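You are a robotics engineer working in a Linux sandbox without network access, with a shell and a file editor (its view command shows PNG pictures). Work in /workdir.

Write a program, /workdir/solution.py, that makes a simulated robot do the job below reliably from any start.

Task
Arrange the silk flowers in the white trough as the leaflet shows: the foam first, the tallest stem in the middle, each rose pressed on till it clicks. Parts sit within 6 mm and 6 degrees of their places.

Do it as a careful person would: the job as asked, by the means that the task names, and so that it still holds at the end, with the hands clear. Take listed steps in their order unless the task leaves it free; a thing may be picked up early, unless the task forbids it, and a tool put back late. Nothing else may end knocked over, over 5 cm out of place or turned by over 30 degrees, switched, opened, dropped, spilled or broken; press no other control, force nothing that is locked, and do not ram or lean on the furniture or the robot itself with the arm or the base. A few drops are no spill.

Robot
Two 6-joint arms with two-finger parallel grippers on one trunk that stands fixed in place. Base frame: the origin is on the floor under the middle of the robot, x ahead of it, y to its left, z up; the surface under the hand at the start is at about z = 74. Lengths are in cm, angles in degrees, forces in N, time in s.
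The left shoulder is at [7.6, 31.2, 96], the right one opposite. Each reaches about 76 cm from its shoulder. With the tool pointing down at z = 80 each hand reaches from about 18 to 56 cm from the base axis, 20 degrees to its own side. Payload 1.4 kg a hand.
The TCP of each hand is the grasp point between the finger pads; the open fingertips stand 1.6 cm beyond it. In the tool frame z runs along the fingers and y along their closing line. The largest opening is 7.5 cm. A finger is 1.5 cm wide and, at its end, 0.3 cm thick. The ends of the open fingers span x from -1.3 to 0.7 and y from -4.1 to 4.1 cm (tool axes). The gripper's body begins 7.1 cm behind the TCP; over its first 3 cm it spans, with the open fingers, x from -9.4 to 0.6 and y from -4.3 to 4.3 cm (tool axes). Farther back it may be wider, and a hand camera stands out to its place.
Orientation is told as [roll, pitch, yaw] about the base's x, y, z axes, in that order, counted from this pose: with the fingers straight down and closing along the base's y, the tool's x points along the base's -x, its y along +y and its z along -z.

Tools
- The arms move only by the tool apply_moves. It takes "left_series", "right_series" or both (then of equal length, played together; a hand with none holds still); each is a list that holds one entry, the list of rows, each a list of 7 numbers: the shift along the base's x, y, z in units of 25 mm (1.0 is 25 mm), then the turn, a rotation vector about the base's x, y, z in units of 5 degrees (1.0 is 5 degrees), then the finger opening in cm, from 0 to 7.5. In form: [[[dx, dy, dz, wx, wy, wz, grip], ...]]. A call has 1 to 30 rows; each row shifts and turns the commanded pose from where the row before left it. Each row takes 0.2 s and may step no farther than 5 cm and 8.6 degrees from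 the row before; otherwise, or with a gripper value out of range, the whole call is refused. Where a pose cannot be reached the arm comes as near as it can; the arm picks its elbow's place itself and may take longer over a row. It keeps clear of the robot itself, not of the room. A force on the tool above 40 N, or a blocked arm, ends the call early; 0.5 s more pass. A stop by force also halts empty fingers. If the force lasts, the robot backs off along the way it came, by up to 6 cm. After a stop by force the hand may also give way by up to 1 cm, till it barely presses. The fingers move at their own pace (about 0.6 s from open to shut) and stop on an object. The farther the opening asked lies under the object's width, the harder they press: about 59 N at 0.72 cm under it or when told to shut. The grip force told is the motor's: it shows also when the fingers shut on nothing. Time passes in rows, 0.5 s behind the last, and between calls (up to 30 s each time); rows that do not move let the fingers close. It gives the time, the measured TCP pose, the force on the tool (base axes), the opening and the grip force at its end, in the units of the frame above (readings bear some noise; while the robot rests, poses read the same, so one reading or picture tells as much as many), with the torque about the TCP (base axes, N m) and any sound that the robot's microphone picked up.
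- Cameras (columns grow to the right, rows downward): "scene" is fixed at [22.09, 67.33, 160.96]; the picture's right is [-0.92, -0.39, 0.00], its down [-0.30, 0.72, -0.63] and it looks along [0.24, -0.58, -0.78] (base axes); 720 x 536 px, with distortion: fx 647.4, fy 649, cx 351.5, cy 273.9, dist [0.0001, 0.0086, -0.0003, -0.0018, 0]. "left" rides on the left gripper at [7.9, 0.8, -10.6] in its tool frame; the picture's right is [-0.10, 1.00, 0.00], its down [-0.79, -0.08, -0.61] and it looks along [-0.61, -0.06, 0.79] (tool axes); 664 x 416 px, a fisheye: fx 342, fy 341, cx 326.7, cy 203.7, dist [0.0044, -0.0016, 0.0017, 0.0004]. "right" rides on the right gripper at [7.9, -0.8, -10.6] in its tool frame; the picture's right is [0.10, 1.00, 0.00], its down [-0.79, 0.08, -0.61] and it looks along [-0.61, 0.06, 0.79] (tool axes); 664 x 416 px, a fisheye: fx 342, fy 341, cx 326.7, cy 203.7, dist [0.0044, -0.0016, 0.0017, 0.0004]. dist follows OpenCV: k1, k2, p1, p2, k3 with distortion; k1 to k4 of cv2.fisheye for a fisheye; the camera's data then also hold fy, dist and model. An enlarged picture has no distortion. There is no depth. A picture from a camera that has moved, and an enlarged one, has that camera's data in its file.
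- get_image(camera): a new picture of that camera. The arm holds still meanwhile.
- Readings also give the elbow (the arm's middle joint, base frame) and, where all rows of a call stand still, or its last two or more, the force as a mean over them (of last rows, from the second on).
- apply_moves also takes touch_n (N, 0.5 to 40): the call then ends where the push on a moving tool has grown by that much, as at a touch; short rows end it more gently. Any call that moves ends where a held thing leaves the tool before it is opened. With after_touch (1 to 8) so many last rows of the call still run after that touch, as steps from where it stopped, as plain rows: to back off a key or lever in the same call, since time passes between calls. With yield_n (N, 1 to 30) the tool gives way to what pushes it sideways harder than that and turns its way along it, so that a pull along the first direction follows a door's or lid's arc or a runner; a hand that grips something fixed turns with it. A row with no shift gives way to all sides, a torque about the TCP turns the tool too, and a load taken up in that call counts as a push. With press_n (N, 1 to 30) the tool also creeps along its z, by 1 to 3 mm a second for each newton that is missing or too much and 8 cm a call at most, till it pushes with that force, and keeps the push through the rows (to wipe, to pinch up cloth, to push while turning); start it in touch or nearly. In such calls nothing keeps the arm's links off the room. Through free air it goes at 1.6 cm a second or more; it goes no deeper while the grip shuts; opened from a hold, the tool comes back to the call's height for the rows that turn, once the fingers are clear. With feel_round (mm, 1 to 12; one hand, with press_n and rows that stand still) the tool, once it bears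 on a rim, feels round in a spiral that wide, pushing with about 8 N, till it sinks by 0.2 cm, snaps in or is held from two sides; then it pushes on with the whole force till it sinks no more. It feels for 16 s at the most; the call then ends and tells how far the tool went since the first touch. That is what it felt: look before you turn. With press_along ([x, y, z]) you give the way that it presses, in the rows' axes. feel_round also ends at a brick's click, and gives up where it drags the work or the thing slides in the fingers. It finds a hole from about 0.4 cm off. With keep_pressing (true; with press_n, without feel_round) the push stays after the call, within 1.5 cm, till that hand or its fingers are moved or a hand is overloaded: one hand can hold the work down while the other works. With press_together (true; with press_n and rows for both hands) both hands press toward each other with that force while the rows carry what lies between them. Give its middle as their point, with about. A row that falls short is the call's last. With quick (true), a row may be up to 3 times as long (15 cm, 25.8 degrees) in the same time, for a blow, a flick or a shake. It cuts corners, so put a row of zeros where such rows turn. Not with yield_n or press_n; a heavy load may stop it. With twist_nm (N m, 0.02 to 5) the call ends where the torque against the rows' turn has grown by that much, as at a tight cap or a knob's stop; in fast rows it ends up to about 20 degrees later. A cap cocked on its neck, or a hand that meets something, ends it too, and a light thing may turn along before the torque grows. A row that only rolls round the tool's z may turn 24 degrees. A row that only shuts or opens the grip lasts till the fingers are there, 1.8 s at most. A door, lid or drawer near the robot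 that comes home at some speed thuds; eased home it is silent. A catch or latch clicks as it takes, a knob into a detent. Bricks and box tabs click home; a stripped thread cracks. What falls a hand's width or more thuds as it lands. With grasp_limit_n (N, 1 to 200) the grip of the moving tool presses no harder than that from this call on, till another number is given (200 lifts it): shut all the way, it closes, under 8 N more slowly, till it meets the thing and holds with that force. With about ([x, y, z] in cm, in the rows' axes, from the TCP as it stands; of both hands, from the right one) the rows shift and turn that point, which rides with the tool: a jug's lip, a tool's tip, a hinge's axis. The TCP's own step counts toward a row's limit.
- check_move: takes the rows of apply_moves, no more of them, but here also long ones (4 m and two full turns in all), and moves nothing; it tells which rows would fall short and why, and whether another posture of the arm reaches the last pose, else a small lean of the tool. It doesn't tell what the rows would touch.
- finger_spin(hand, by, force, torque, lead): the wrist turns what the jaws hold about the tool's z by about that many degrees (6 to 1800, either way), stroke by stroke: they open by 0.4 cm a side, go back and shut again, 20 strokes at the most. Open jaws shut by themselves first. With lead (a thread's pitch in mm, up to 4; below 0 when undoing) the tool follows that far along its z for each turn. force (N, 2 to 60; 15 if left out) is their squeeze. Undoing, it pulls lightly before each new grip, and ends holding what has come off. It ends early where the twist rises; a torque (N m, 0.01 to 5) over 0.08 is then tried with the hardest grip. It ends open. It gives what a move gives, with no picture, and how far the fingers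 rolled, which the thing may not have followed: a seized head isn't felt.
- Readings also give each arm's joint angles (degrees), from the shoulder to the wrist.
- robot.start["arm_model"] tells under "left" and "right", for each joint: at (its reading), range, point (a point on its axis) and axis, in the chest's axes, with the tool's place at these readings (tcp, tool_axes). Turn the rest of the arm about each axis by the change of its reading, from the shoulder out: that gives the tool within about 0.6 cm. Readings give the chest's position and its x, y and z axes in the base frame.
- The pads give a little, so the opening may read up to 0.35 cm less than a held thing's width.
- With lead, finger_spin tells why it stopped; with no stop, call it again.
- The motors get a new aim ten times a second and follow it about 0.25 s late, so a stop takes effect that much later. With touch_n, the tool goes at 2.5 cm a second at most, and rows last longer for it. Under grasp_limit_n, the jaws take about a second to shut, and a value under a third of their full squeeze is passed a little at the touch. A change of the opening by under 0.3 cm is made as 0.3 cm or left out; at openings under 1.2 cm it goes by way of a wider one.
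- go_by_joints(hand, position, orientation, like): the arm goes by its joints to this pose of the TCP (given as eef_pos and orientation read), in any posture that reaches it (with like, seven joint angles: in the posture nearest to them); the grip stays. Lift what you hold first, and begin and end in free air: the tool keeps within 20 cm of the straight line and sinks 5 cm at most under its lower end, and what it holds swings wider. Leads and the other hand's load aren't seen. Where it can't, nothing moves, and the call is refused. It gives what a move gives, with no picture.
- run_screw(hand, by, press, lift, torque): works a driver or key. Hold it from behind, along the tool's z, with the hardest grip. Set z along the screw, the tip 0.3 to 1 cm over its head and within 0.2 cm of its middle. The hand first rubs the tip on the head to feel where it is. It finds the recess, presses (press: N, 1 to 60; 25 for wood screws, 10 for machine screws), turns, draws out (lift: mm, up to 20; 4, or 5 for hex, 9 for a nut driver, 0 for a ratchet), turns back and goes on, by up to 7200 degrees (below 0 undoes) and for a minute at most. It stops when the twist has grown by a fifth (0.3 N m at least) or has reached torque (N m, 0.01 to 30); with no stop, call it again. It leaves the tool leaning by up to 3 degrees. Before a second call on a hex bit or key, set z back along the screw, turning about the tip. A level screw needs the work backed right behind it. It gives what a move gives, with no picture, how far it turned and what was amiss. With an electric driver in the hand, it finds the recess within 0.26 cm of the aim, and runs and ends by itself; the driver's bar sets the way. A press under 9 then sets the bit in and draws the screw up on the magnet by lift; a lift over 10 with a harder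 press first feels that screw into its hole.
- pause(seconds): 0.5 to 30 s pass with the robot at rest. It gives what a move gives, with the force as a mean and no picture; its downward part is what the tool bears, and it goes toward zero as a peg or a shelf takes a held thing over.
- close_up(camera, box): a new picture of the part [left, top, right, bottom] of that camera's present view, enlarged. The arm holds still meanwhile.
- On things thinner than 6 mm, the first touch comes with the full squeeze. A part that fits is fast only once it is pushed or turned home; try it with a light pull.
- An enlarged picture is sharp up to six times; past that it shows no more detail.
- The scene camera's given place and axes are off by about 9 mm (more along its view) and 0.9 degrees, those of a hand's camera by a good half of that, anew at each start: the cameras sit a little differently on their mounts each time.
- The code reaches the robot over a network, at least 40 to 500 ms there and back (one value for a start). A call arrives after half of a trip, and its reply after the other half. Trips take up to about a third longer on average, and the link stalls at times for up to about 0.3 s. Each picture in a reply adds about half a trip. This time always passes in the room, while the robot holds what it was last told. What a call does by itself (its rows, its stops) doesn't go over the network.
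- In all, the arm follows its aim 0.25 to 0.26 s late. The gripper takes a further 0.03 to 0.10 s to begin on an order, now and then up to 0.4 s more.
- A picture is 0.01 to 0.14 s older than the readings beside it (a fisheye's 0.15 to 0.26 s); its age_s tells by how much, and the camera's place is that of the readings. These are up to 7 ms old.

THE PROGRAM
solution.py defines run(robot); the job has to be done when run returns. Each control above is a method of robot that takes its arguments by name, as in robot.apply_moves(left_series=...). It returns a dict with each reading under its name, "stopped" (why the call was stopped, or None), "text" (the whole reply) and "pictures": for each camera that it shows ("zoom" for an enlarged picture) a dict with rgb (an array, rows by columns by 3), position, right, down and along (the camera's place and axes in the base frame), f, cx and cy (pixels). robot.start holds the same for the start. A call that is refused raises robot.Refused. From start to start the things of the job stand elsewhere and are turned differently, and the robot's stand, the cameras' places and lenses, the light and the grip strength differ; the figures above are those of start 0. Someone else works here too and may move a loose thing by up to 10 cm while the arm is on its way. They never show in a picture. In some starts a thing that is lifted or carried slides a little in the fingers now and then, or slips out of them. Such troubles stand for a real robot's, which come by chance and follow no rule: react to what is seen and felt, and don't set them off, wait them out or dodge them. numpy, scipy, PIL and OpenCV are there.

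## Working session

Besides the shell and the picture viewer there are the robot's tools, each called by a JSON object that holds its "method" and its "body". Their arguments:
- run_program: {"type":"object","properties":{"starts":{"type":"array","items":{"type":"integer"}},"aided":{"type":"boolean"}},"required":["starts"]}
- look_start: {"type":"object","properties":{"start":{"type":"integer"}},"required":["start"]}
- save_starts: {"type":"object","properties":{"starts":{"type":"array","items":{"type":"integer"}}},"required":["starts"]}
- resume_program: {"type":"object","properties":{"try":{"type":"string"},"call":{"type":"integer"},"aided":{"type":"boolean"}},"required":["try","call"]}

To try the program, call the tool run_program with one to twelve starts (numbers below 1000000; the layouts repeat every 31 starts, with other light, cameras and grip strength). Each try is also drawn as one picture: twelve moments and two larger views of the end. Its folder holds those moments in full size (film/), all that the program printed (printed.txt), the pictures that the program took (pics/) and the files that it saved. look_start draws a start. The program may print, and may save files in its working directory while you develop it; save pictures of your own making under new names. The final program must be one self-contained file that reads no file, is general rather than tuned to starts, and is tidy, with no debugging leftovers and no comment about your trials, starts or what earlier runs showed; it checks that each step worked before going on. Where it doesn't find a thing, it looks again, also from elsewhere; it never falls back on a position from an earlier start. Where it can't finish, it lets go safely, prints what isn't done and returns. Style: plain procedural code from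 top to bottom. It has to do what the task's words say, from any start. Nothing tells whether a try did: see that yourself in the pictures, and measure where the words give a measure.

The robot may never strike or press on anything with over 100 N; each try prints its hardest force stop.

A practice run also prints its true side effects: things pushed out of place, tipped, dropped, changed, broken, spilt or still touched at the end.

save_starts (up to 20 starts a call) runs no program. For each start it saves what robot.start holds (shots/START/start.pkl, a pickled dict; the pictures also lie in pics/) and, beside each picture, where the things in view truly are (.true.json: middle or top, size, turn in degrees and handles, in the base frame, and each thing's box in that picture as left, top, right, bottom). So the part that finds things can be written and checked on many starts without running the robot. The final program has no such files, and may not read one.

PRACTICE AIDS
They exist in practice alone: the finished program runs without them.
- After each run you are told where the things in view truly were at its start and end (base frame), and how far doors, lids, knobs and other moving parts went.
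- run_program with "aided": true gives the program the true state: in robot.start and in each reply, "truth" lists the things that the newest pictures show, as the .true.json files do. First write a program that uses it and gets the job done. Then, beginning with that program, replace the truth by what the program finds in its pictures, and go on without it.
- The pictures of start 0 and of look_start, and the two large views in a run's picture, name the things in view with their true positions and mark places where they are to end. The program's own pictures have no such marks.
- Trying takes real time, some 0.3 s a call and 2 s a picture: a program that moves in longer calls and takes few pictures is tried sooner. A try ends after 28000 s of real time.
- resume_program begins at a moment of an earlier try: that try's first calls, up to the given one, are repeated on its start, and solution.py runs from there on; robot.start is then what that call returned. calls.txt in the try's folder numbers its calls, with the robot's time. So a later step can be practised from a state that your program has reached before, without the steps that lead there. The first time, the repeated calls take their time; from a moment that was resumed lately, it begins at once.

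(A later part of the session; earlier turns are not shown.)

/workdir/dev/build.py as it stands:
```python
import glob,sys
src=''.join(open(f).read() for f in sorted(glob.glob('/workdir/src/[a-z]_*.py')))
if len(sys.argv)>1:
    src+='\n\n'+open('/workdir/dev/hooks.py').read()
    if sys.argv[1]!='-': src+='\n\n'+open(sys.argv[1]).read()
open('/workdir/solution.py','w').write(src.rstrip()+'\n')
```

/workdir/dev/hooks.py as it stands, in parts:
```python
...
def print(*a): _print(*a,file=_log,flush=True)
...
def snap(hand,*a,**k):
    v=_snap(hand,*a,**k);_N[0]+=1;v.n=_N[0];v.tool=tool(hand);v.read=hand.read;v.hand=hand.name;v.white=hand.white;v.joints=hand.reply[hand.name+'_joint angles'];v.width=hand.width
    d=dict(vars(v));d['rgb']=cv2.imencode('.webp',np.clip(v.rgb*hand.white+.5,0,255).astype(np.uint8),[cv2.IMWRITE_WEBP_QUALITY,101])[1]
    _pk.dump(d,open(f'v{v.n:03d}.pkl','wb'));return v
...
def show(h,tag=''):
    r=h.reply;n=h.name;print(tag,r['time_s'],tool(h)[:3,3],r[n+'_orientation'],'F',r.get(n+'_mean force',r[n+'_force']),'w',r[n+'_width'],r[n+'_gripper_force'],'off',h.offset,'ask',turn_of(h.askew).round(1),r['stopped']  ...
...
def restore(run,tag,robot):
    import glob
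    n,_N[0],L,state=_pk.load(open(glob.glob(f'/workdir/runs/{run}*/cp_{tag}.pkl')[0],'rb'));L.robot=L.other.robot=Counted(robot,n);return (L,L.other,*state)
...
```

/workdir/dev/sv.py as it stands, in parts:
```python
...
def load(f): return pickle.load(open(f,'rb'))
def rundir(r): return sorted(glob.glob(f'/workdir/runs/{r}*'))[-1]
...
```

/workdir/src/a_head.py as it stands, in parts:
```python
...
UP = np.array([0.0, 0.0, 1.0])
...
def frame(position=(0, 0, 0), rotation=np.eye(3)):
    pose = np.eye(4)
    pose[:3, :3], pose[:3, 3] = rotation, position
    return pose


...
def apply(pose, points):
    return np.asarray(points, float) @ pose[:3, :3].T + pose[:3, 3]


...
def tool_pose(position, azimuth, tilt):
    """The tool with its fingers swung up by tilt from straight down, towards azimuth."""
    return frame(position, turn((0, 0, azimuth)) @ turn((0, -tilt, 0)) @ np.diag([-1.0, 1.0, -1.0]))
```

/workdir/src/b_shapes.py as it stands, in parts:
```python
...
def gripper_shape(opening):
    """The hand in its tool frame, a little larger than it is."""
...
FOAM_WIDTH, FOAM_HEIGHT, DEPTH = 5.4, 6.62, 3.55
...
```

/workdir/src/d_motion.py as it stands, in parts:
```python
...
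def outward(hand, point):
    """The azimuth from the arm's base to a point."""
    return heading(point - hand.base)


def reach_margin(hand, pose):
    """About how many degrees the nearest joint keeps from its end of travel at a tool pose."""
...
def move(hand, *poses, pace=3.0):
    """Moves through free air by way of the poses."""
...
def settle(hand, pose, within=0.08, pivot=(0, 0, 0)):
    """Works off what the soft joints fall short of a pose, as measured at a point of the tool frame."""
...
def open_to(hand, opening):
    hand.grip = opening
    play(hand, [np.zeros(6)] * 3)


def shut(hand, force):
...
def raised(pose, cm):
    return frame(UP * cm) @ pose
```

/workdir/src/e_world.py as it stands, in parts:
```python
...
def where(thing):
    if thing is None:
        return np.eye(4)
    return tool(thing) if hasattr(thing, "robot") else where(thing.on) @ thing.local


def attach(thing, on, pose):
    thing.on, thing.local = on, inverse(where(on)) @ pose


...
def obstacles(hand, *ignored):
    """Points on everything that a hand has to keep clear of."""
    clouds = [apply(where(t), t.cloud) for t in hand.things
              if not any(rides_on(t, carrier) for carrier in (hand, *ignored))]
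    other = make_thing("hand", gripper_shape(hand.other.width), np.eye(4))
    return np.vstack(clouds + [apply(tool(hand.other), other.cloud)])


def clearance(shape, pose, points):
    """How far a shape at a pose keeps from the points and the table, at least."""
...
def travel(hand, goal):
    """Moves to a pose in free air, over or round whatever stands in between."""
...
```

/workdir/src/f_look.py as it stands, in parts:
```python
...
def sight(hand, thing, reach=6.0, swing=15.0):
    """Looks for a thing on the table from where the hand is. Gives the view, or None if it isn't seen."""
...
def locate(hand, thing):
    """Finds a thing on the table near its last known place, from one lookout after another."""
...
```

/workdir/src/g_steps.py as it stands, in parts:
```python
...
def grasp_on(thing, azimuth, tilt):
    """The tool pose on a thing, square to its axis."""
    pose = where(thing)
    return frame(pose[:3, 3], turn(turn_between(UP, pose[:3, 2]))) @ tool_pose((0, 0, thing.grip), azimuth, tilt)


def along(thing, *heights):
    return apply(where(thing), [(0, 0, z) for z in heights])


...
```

```bash
cd /workdir; cat $(ls -d runs/* | tail -1)/log.txt | grep -v 'stem q 0.[89]' | cut -c1-300
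```

```text
   fit [68, 69] 3 green q 0.94 [49.56 -4.23 88.87] moved [-0.09  0.02  0.02] [-0.   0.1  0. ] 0.1s
rose off [-0.14  0.18  1.38] lean [-0.2 -1.4] yaw -67.5 believed [-0.12  0.09  1.36] lean [-0.3 -1.4] yaw -67.5
 501.5 [49.92 -4.39 91.27] [-4.5, -42.2, 53.7] F [-0.4, -0.2, 0.4] w 3.66 58.4 off [-0.04  0.06 -0.48] ask [-2.6  1.   2.9]  
 502.9 [49.87 -4.45 90.69] [-4.4, -42.1, 53.6] F [0.5, 0.3, 0.5] w 3.66 58.3 off [-0.04  0.06 -0.48] ask [-2.6  1.   2.9]  
 504.4 [49.86 -4.37 90.52] [-4.5, -42.1, 53.7] F [0.0, 0.1, -0.1] w 3.66 57.8 off [-0.04  0.06 -0.48] ask [-2.6  1.   2.9]  
== checkpoint on call 327 t 504.4
0 cmd [-0.    0.01 -0.4  -0.03  0.09 -0.06] dev [0.05 0.05 0.14] [ 0.2 -0.3  0.1] F [0.29, 0.28, 1.2] [-0.03, -0.01, -0.03] [27.7, 27.7, 0.0, 93.8, 17.6, 77.1, -19.5] []
1 cmd [-0.04 -0.03 -0.8  -0.15  0.31 -0.14] dev [0.15 0.15 0.09] [ 0.5 -0.4 -0.3] F [0.03, 0.05, 1.7] [-0.02, 0.05, 0.03] [27.7, 27.9, 0.0, 93.9, 17.1, 77.2, -19.0] []
2 cmd [-0.14 -0.13 -1.2  -0.49  0.57  0.04] dev [ 0.19  0.23 -0.07] [ 0.6 -0.7 -0.2] F [0.86, 0.36, 2.83] [0.0, 0.04, 0.0] [27.8, 27.9, 0.0, 94.4, 16.2, 77.2, -19.0] []
3 cmd [-0.32 -0.34 -1.6  -1.11  1.23  0.18] dev [ 0.17  0.25 -0.18] [ 0.5 -0.7  0.3] F [-0.85, -0.39, 2.53] [0.02, 0.08, -0.02] [27.8, 28.1, 0.0, 94.4, 16.2, 77.0, -19.5] []
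4 cmd [-0.51 -0.6  -2.   -1.73  2.04  0.03] dev [ 0.18  0.07 -0.31] [ 0.2 -0.4  0.2] F [-0.12, 0.27, 3.24] [0.03, 0.06, 0.01] [27.6, 28.2, 0.0, 94.2, 16.7, 77.0, -19.7] []
5 cmd [-0.74 -0.77 -2.4  -2.22  2.75 -0.14] dev [ 0.16 -0.04 -0.41] [ 0.1 -0.3  0.1] F [-1.11, -0.33, 3.71] [0.0, 0.03, 0.04] [27.5, 28.3, 0.0, 94.2, 16.8, 77.0, -19.7] []
6 cmd [-0.97 -0.87 -2.8  -2.65  3.39 -0.25] dev [ 0.12  0.01 -0.51] [ 0. -0.  0.] F [-1.01, -0.55, 3.6] [0.05, 0.02, 0.04] [27.6, 28.5, 0.0, 94.1, 16.9, 77.1, -19.5] []
7 cmd [-1.19 -1.   -3.2  -3.03  3.88 -0.32] dev [ 0.05 -0.01 -0.64] [-0.   0.1  0.1] F [-1.16, -0.51, 4.69] [-0.01, 0.0, 0.01] [27.6, 28.4, 0.0, 94.3, 16.8, 77.1, -19.5] []
8 cmd [-1.37 -1.12 -3.6  -3.39  4.3  -0.44] dev [ 0.13  0.06 -0.71] [ 0.2 -0.3  0. ] F [-1.22, -0.88, 5.54] [-0.02, 0.02, 0.0] [27.6, 28.5, 0.0, 94.7, 16.0, 77.1, -19.5] []
9 cmd [-1.61 -1.28 -4.   -3.89  4.99 -0.5 ] dev [ 0.03 -0.02 -0.79] [-0.1 -0.1  0.1] F [-0.74, -0.65, 6.05] [0.02, 0.03, 0.02] [27.7, 28.5, 0.0, 94.7, 16.3, 77.2, -19.6] []
10 cmd [-1.79 -1.4  -4.4  -4.22  5.58 -0.63] dev [ 0.11  0.03 -0.85] [ 0.1 -0.1 -0.2] F [-0.2, -0.26, 6.42] [0.01, 0.09, 0.03] [27.6, 28.6, 0.0, 94.7, 16.0, 77.2, -19.3] []
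11 cmd [-2.03 -1.55 -4.8  -4.67  6.14 -0.58] dev [ 0.17 -0.01 -0.93] [-0.1 -0.2 -0.2] F [-1.8, -1.04, 7.25] [-0.01, 0.07, 0.04] [27.7, 28.8, 0.0, 94.7, 15.9, 77.5, -19.4] []
12 cmd [-2.32 -1.67 -5.2  -4.97  6.79 -0.52] dev [ 0.07 -0.01 -0.94] [ 0.1 -0.2 -0.2] F [-0.18, -0.14, 9.33] [-0.1, 0.24, 0.01] [27.7, 28.5, 0.0, 95.2, 15.5, 77.3, -19.2] ['heard: snap']
13 cmd [-2.54 -1.79 -5.6  -5.45  7.45 -0.41] dev [ 0.05  0.07 -0.86] [ 0.2 -0.3 -0.2] F [-0.23, -0.71, 10.82] [-0.1, 0.18, 0.0] [27.7, 28.5, 0.0, 95.1, 15.5, 77.3, -19.2] []
14 cmd [-2.76 -1.97 -6.   -5.95  8.2  -0.31] dev [ 0.09  0.12 -0.79] [ 0.2 -0.3  0. ] F [-1.0, -0.71, 11.61] [-0.1, 0.19, 0.03] [27.8, 28.6, 0.0, 94.7, 15.8, 77.2, -19.4] []
15 cmd [-3.   -2.18 -6.4  -6.46  8.96 -0.34] dev [ 0.1   0.16 -0.8 ] [ 0.  -0.3  0. ] F [-1.53, -0.74, 11.65] [-0.04, 0.21, -0.02] [27.8, 28.6, 0.0, 94.7, 15.9, 77.3, -19.4] []
16 cmd [-3.25 -2.43 -6.8  -6.89  9.74 -0.4 ] dev [ 0.19  0.06 -0.8 ] [ 0.1 -0.4 -0.1] F [-1.45, -0.7, 12.46] [-0.09, 0.2, -0.02] [27.6, 28.6, 0.0, 94.7, 15.8, 77.2, -19.5] []
17 cmd [-3.58 -2.62 -7.2  -7.38 10.57 -0.39] dev [ 0.2   0.07 -0.82] [ 0.2 -0.3  0.2] F [-1.91, -0.9, 13.22] [-0.06, 0.18, -0.04] [27.6, 28.7, 0.0, 94.5, 15.9, 77.0, -19.6] []
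18 cmd [-3.91 -2.81 -7.6  -7.94 11.34 -0.54] dev [ 0.21  0.03 -0.89] [ 0.3 -0.2  0.2] F [-1.59, -0.58, 14.0] [-0.06, 0.15, -0.04] [27.5, 28.8, 0.0, 94.6, 15.9, 76.8, -19.7] []
19 cmd [-4.26 -2.98 -8.   -8.54 12.07 -0.74] dev [ 0.14  0.15 -1.05] [ 0.3 -0.3  0.2] F [-0.61, -0.52, 14.87] [-0.09, 0.21, 0.02] [27.7, 28.8, 0.0, 95.1, 15.2, 76.9, -19.5] []
20 cmd [-4.57 -3.24 -8.4  -9.2  12.85 -0.95] dev [ 0.1   0.18 -1.02] [ 0.3 -0.1  0.2] F [-2.3, -1.36, 15.37] [-0.1, 0.22, 0.02] [27.7, 28.8, 0.0, 94.9, 15.5, 76.9, -19.4] []
21 cmd [-4.86 -3.52 -8.8  -9.87 13.51 -1.13] dev [ 0.09  0.11 -0.98] [ 0.4 -0.  -0.1] F [-1.64, -0.76, 16.25] [-0.05, 0.22, 0.03] [27.7, 28.7, 0.0, 95.0, 15.5, 77.0, -19.1] []
22 cmd [ -5.14  -3.75  -9.2  -10.59  14.14  -1.07] dev [ 0.1   0.1  -1.17] [ 0.3  0.  -0.2] F [-1.68, -0.79, 17.0] [-0.02, 0.27, 0.0] [27.7, 28.9, 0.0, 95.0, 15.3, 77.1, -19.1] []
23 cmd [ -5.43  -3.99  -9.6  -11.27  14.72  -0.95] dev [ 0.05  0.12 -1.25] [ 0.1 -0.  -0.2] F [-1.89, -0.56, 17.38] [0.0, 0.15, 0.01] [27.7, 28.9, 0.0, 95.2, 15.2, 77.2, -19.2] []
24 cmd [ -5.69  -4.24 -10.   -11.83  15.34  -0.86] dev [ 0.07  0.09 -1.43] [ 0.2 -0.1 -0.2] F [-1.39, -0.17, 18.08] [-0.05, 0.33, 0.01] [27.7, 29.0, 0.0, 95.7, 14.6, 77.2, -19.2] []
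25 cmd [ -5.96  -4.47 -10.4  -12.45  16.01  -0.76] dev [ 0.1   0.09 -1.58] [ 0.   0.2 -0. ] F [-1.65, 0.04, 18.83] [-0.05, 0.33, 0.01] [27.7, 29.4, 0.0, 95.2, 15.0, 77.1, -19.3] []
26 cmd [ -6.26  -4.7  -10.8  -12.95  16.51  -0.78] dev [ 0.1   0.11 -1.66] [0.1 0.  0. ] F [-1.88, -0.11, 19.57] [-0.03, 0.34, -0.01] [27.7, 29.4, 0.0, 95.5, 14.7, 77.1, -19.4] []
27 cmd [ -6.56  -4.96 -11.2  -13.47  17.09  -0.82] dev [-0.01  0.07 -1.89] [0.  0.2 0.1] F [-2.3, -0.06, 20.66] [-0.04, 0.3, -0.02] [27.7, 29.4, 0.0, 95.9, 14.4, 77.0, -19.4] []
28 cmd [ -6.78  -5.18 -11.6  -13.96  17.58  -0.91] dev [-0.05  0.09 -1.84] [0.  0.2 0.1] F [-2.08, -1.06, 22.43] [-0.02, 0.29, 0.0] [27.8, 29.3, 0.0, 95.9, 14.5, 77.1, -19.4] []
29 cmd [ -6.98  -5.42 -12.   -14.46  18.07  -1.  ] dev [-0.11  0.1  -1.81] [0.2 0.  0.2] F [-3.13, -0.95, 24.14] [-0.05, 0.34, 0.03] [27.7, 29.1, 0.0, 96.2, 14.1, 77.0, -19.4] []
 559.7 [49.99 -4.1  90.47] [-4.9, -43.1, 54.1] F [-0.98, -0.48, -0.57] w 3.66 57.9 off [-0.04  0.06 -0.48] ask [-2.6  1.   2.9]  
```

```bash
cd /workdir; python3 dev/sv.py 023 4 0.5 69 70 71 72 73
```

```text
(no output)
```

View /workdir/tmp/a.png

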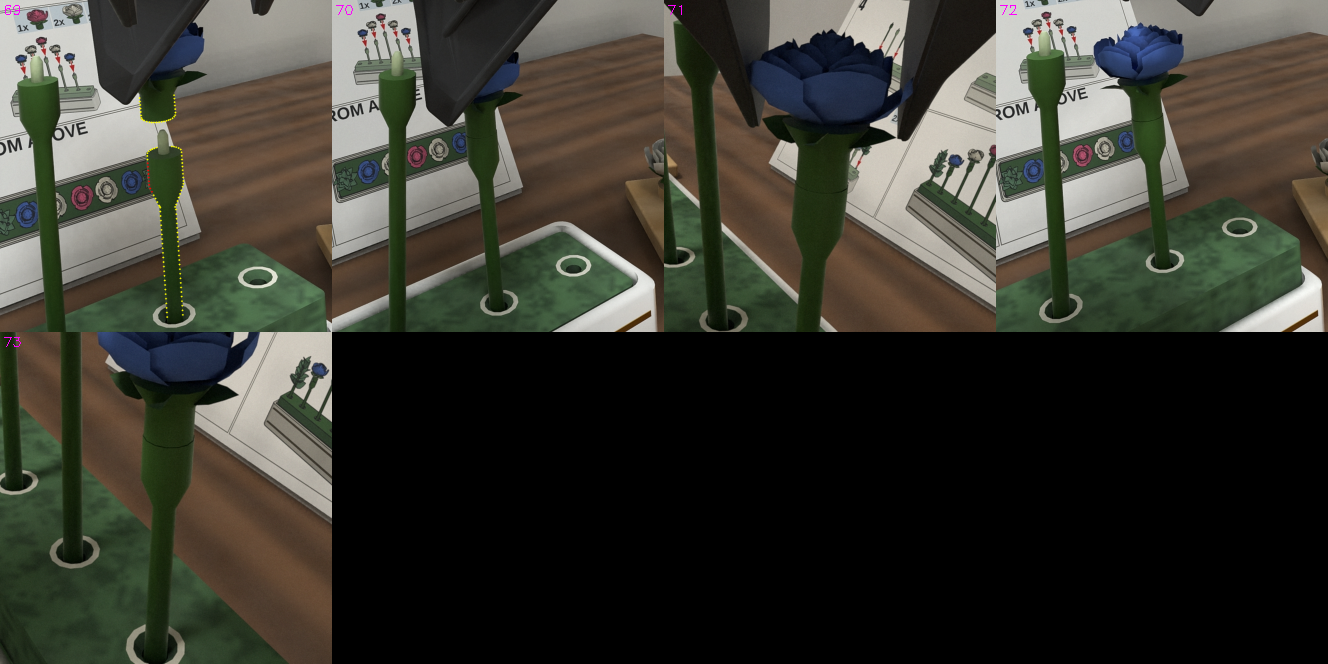

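```bash
cd /workdir; cat > dev/x4.py <<'E'
def run(robot):
    L,R,S,tilt=restore('020','rose',robot)
    trough,foam,stem_stand,rose_stand,stems,roses=S
    hand,stem=L,stems[5]
    locate(hand,stem_stand)
    az=outward(hand,where(stem)[:3,3])
    open_to(hand,5)
    travel(hand,grasp_on(stem,az,45)@frame((0,0,-8)))
    sight(hand,stem_stand)
    snap(hand,along(stem,0,13))
    for g in (12.3,11,9.5,8,6.5,5):
        stem.grip=g
        move(hand,grasp_on(stem,az,45),pace=1);settle(hand,grasp_on(stem,az,45),.15)
        shut(hand,200);show(hand,'grip %.1f'%g);snap(hand,along(stem,g-4,g+2))
        open_to(hand,5)
E
python3 dev/build.py dev/x4.py
```

```text
(no output)
```

{"method": "resume_program", "body": {"try": "020_start10", "call": 298}}

```text
start 10: the program ran to its end; ended at 528 s after 46 calls; force stops 0; side effects: sf head0 is still touched; picture: runs/024_start10/film.png
truly, at the start (base frame, cm): white trough middle [49.7, 4.1, 76.9], turned -90.0 degrees; foam block middle [36.7, 4.1, 77.3], turned -90.0 degrees; short stem middle [51.0, 40.5, 80.7], turned -94.0 degrees; medium stem middle [56.0, 43.9, 82.5], turned -94.0 degrees; tall stem middle [55.4, 28.8, 84.3], turned -94.0 degrees; medium stem middle [55.9, 36.3, 82.5], turned -94.0 degrees; short stem middle [50.5, 33.0, 80.7], turned -94.0 degrees; leaf sprig middle [46.4, 44.7, 81.8], turned -94.0 degrees; leaf sprig middle [45.4, 29.7, 81.8], turned -94.0 degrees; blue silk rose middle [45.4, -29.3, 77.4], turned -118.0 degrees; white silk rose middle [50.4, -35.9, 77.4], turned -118.0 degrees; pink silk rose middle [48.6, -23.1, 77.4], turned -118.0 degrees; white silk rose middle [56.9, -23.6, 77.4], turned -118.0 degrees; blue silk rose middle [53.6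, -29.7, 77.4], turned -118.0 degrees; flower head stand middle [50.1, -27.9, 75.1], turned -118.0 degrees; stem stand middle [51.2, 36.7, 76.1], turned -94.0 degrees
truly, at the end (base frame, cm): white trough middle [49.7, 4.1, 76.9], turned -90.0 degrees; foam block middle [49.7, 4.0, 78.0], turned -90.0 degrees; short stem middle [49.7, 13.3, 83.1], turned -78.0 degrees; medium stem middle [49.7, 8.6, 84.9], turned -144.0 degrees; tall stem middle [49.6, 4.2, 86.7], turned -122.0 degrees; medium stem middle [49.7, -0.6, 84.9], turned -165.0 degrees; short stem middle [49.7, -5.2, 83.1], turned -43.0 degrees; leaf sprig middle [46.4, 44.7, 81.8], turned -94.0 degrees; leaf sprig middle [45.2, 29.3, 81.7], turned -98.0 degrees; blue silk rose middle [45.0, -29.3, 82.0], turned -118.0 degrees; white silk rose middle [50.3, -35.9, 77.4], turned -118.0 degrees; pink silk rose middle [48.6, -23.1, 77.4], turned -118.0 degrees; white silk rose middle [56.9, -23.6, 77.4], turned -118.0 degrees; blue silk rose middle [53.6, -29.7, 77.4], turned -118.0 degrees; flower head stand middle [50.0, -27.9, 75.1], turned -118.0 degrees; stem stand middle [51.2, 36.7, 76.1], turned -94.0 degrees
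```

```bash
cd /workdir; cat $(ls -d runs/* | tail -1)/log.txt | cut -c1-200;  python3 dev/sv.py 024 4 0.5 62 63 64 65 66 67 68
```

```text
   fit [60] 12 wood q 0.96 [51.37 36.7  74.02] moved [-0.04  0.    0.02] [-0.  -0.   0.1] 0.0s
   fit [61] 12 wood q 0.97 [51.53 36.5  73.72] moved [ 0.15  0.18 -0.28] [ 0.6  0.3 -0.3] 0.0s
grip 12.3 485.1 [45.41 29.56 87.51] [0.3, -43.0, -1.1] F [0.15, -0.39, 0.09] w 1.81 58.3 off [0.04 0.13 0.64] ask [-0.1 -1.9 -0.3]  
grip 11.0 492.7 [45.32 29.49 86.18] [0.0, -43.3, -0.7] F [0.18, -0.1, 0.99] w 1.96 57.8 off [0.04 0.13 0.64] ask [-0.1 -1.9 -0.3]  
grip 9.5 502.4 [45.29 29.47 84.73] [0.5, -43.1, -1.4] F [0.6, 0.25, -0.04] w 2.15 58.1 off [0.04 0.13 0.64] ask [-0.1 -1.9 -0.3]  
grip 8.0 510.5 [45.26 29.53 83.19] [0.3, -42.9, -0.9] F [-0.1, -0.17, -0.11] w 2.22 58.2 off [0.04 0.13 0.64] ask [-0.1 -1.9 -0.3]  
grip 6.5 517.0 [45.44 29.45 81.83] [0.1, -43.2, -0.9] F [-0.23, -0.04, 0.31] w 2.11 52.5 off [0.04 0.13 0.64] ask [-0.1 -1.9 -0.3]  
grip 5.0 525.9 [45.41 29.64 80.26] [0.2, -42.9, -1.1] F [-0.17, -0.32, -0.11] w 2.0 57.4 off [0.04 0.13 0.64] ask [-0.1 -1.9 -0.3]  
```

View /workdir/tmp/a.png

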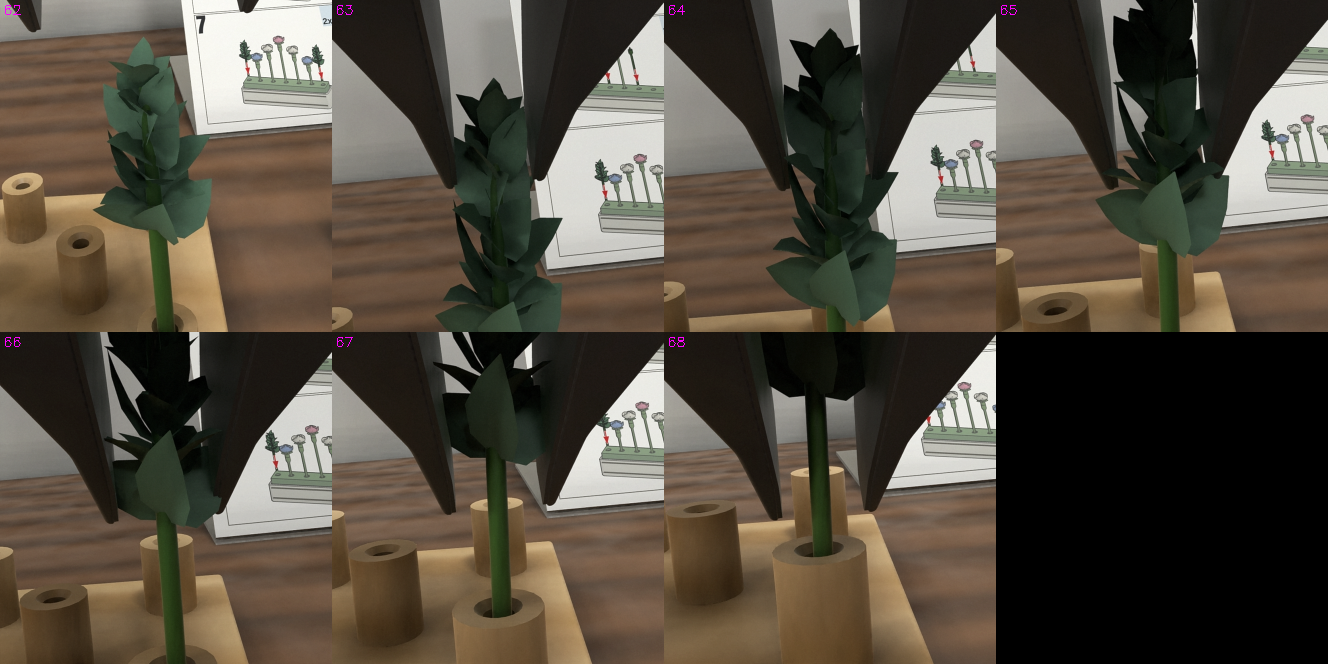

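```bash
cd /workdir; cat > tmp/t3.py <<'E'
exec(open('dev/sv.py').read().split("if __name__")[0])
n,_,L,(S,tilt)=load(rundir('020')+'/cp_rose.pkl')
R=L.other;R.read=tool_pose(R.base+(26,0,106),0,35)
trough,foam,stem_stand,rose_stand,stems,roses=S
for r,s in zip(roses,(0,3,1,4,2)): attach(r,stems[s],where(stems[s])@frame((0,0,stems[s].grip+.6)))
pts=obstacles(L)
for hole in (13.2,-13.2):
  foot=apply(foam.local,(hole,0,FOAM_HEIGHT-DEPTH));print(hole,foot,outward(L,foot))
  for h in (11.5,12.5,13.5,14.5):
    out=[]
    for tilt in (30,40,50,60,70):
        best=max((min(reach_margin(L,raised(p,z))/8 for z in (0,5)) >=.5 and min(clearance(gripper_shape(2.8),q,pts) for q in (p,raised(p,1),raised(p,2),p@frame((0,0,-2)))) or -9,az) for az in range(-110,50,5) for p in [tool_pose(foot+UP*h,az,tilt)])
        out.append('%d: %.1f@%d'%(tilt,*best))
    print('  ',h,out)
E
python3 tmp/t3.py
```

```text
13.2 [49.73 -8.12 77.74] -41.084194869011235
   11.5 ['30: -9.0@45', '40: -0.3@-65', '50: -0.2@5', '60: -0.1@10', '70: -0.1@5']
   12.5 ['30: -9.0@45', '40: 0.3@-65', '50: -0.1@5', '60: -0.1@5', '70: -0.1@5']
   13.5 ['30: -9.0@45', '40: 0.9@-60', '50: 0.4@-60', '60: 0.1@-30', '70: 0.0@0']
   14.5 ['30: -9.0@45', '40: 1.3@-55', '50: 1.1@-60', '60: 0.7@-30', '70: 0.6@-15']
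-13.2 [49.37 18.27 77.74] -15.128980305438885
   11.5 ['30: 0.4@-90', '40: 0.6@-90', '50: 0.6@-90', '60: 0.4@-90', '70: -0.0@-90']
   12.5 ['30: 0.6@-90', '40: 0.6@-90', '50: 0.6@-90', '60: 0.6@-90', '70: 0.1@-90']
   13.5 ['30: 0.7@-85', '40: 0.6@-85', '50: 0.6@-90', '60: 0.6@-90', '70: 0.2@-90']
   14.5 ['30: 0.9@45', '40: 1.0@45', '50: 0.9@-90', '60: 0.9@-90', '70: 0.6@35']
```

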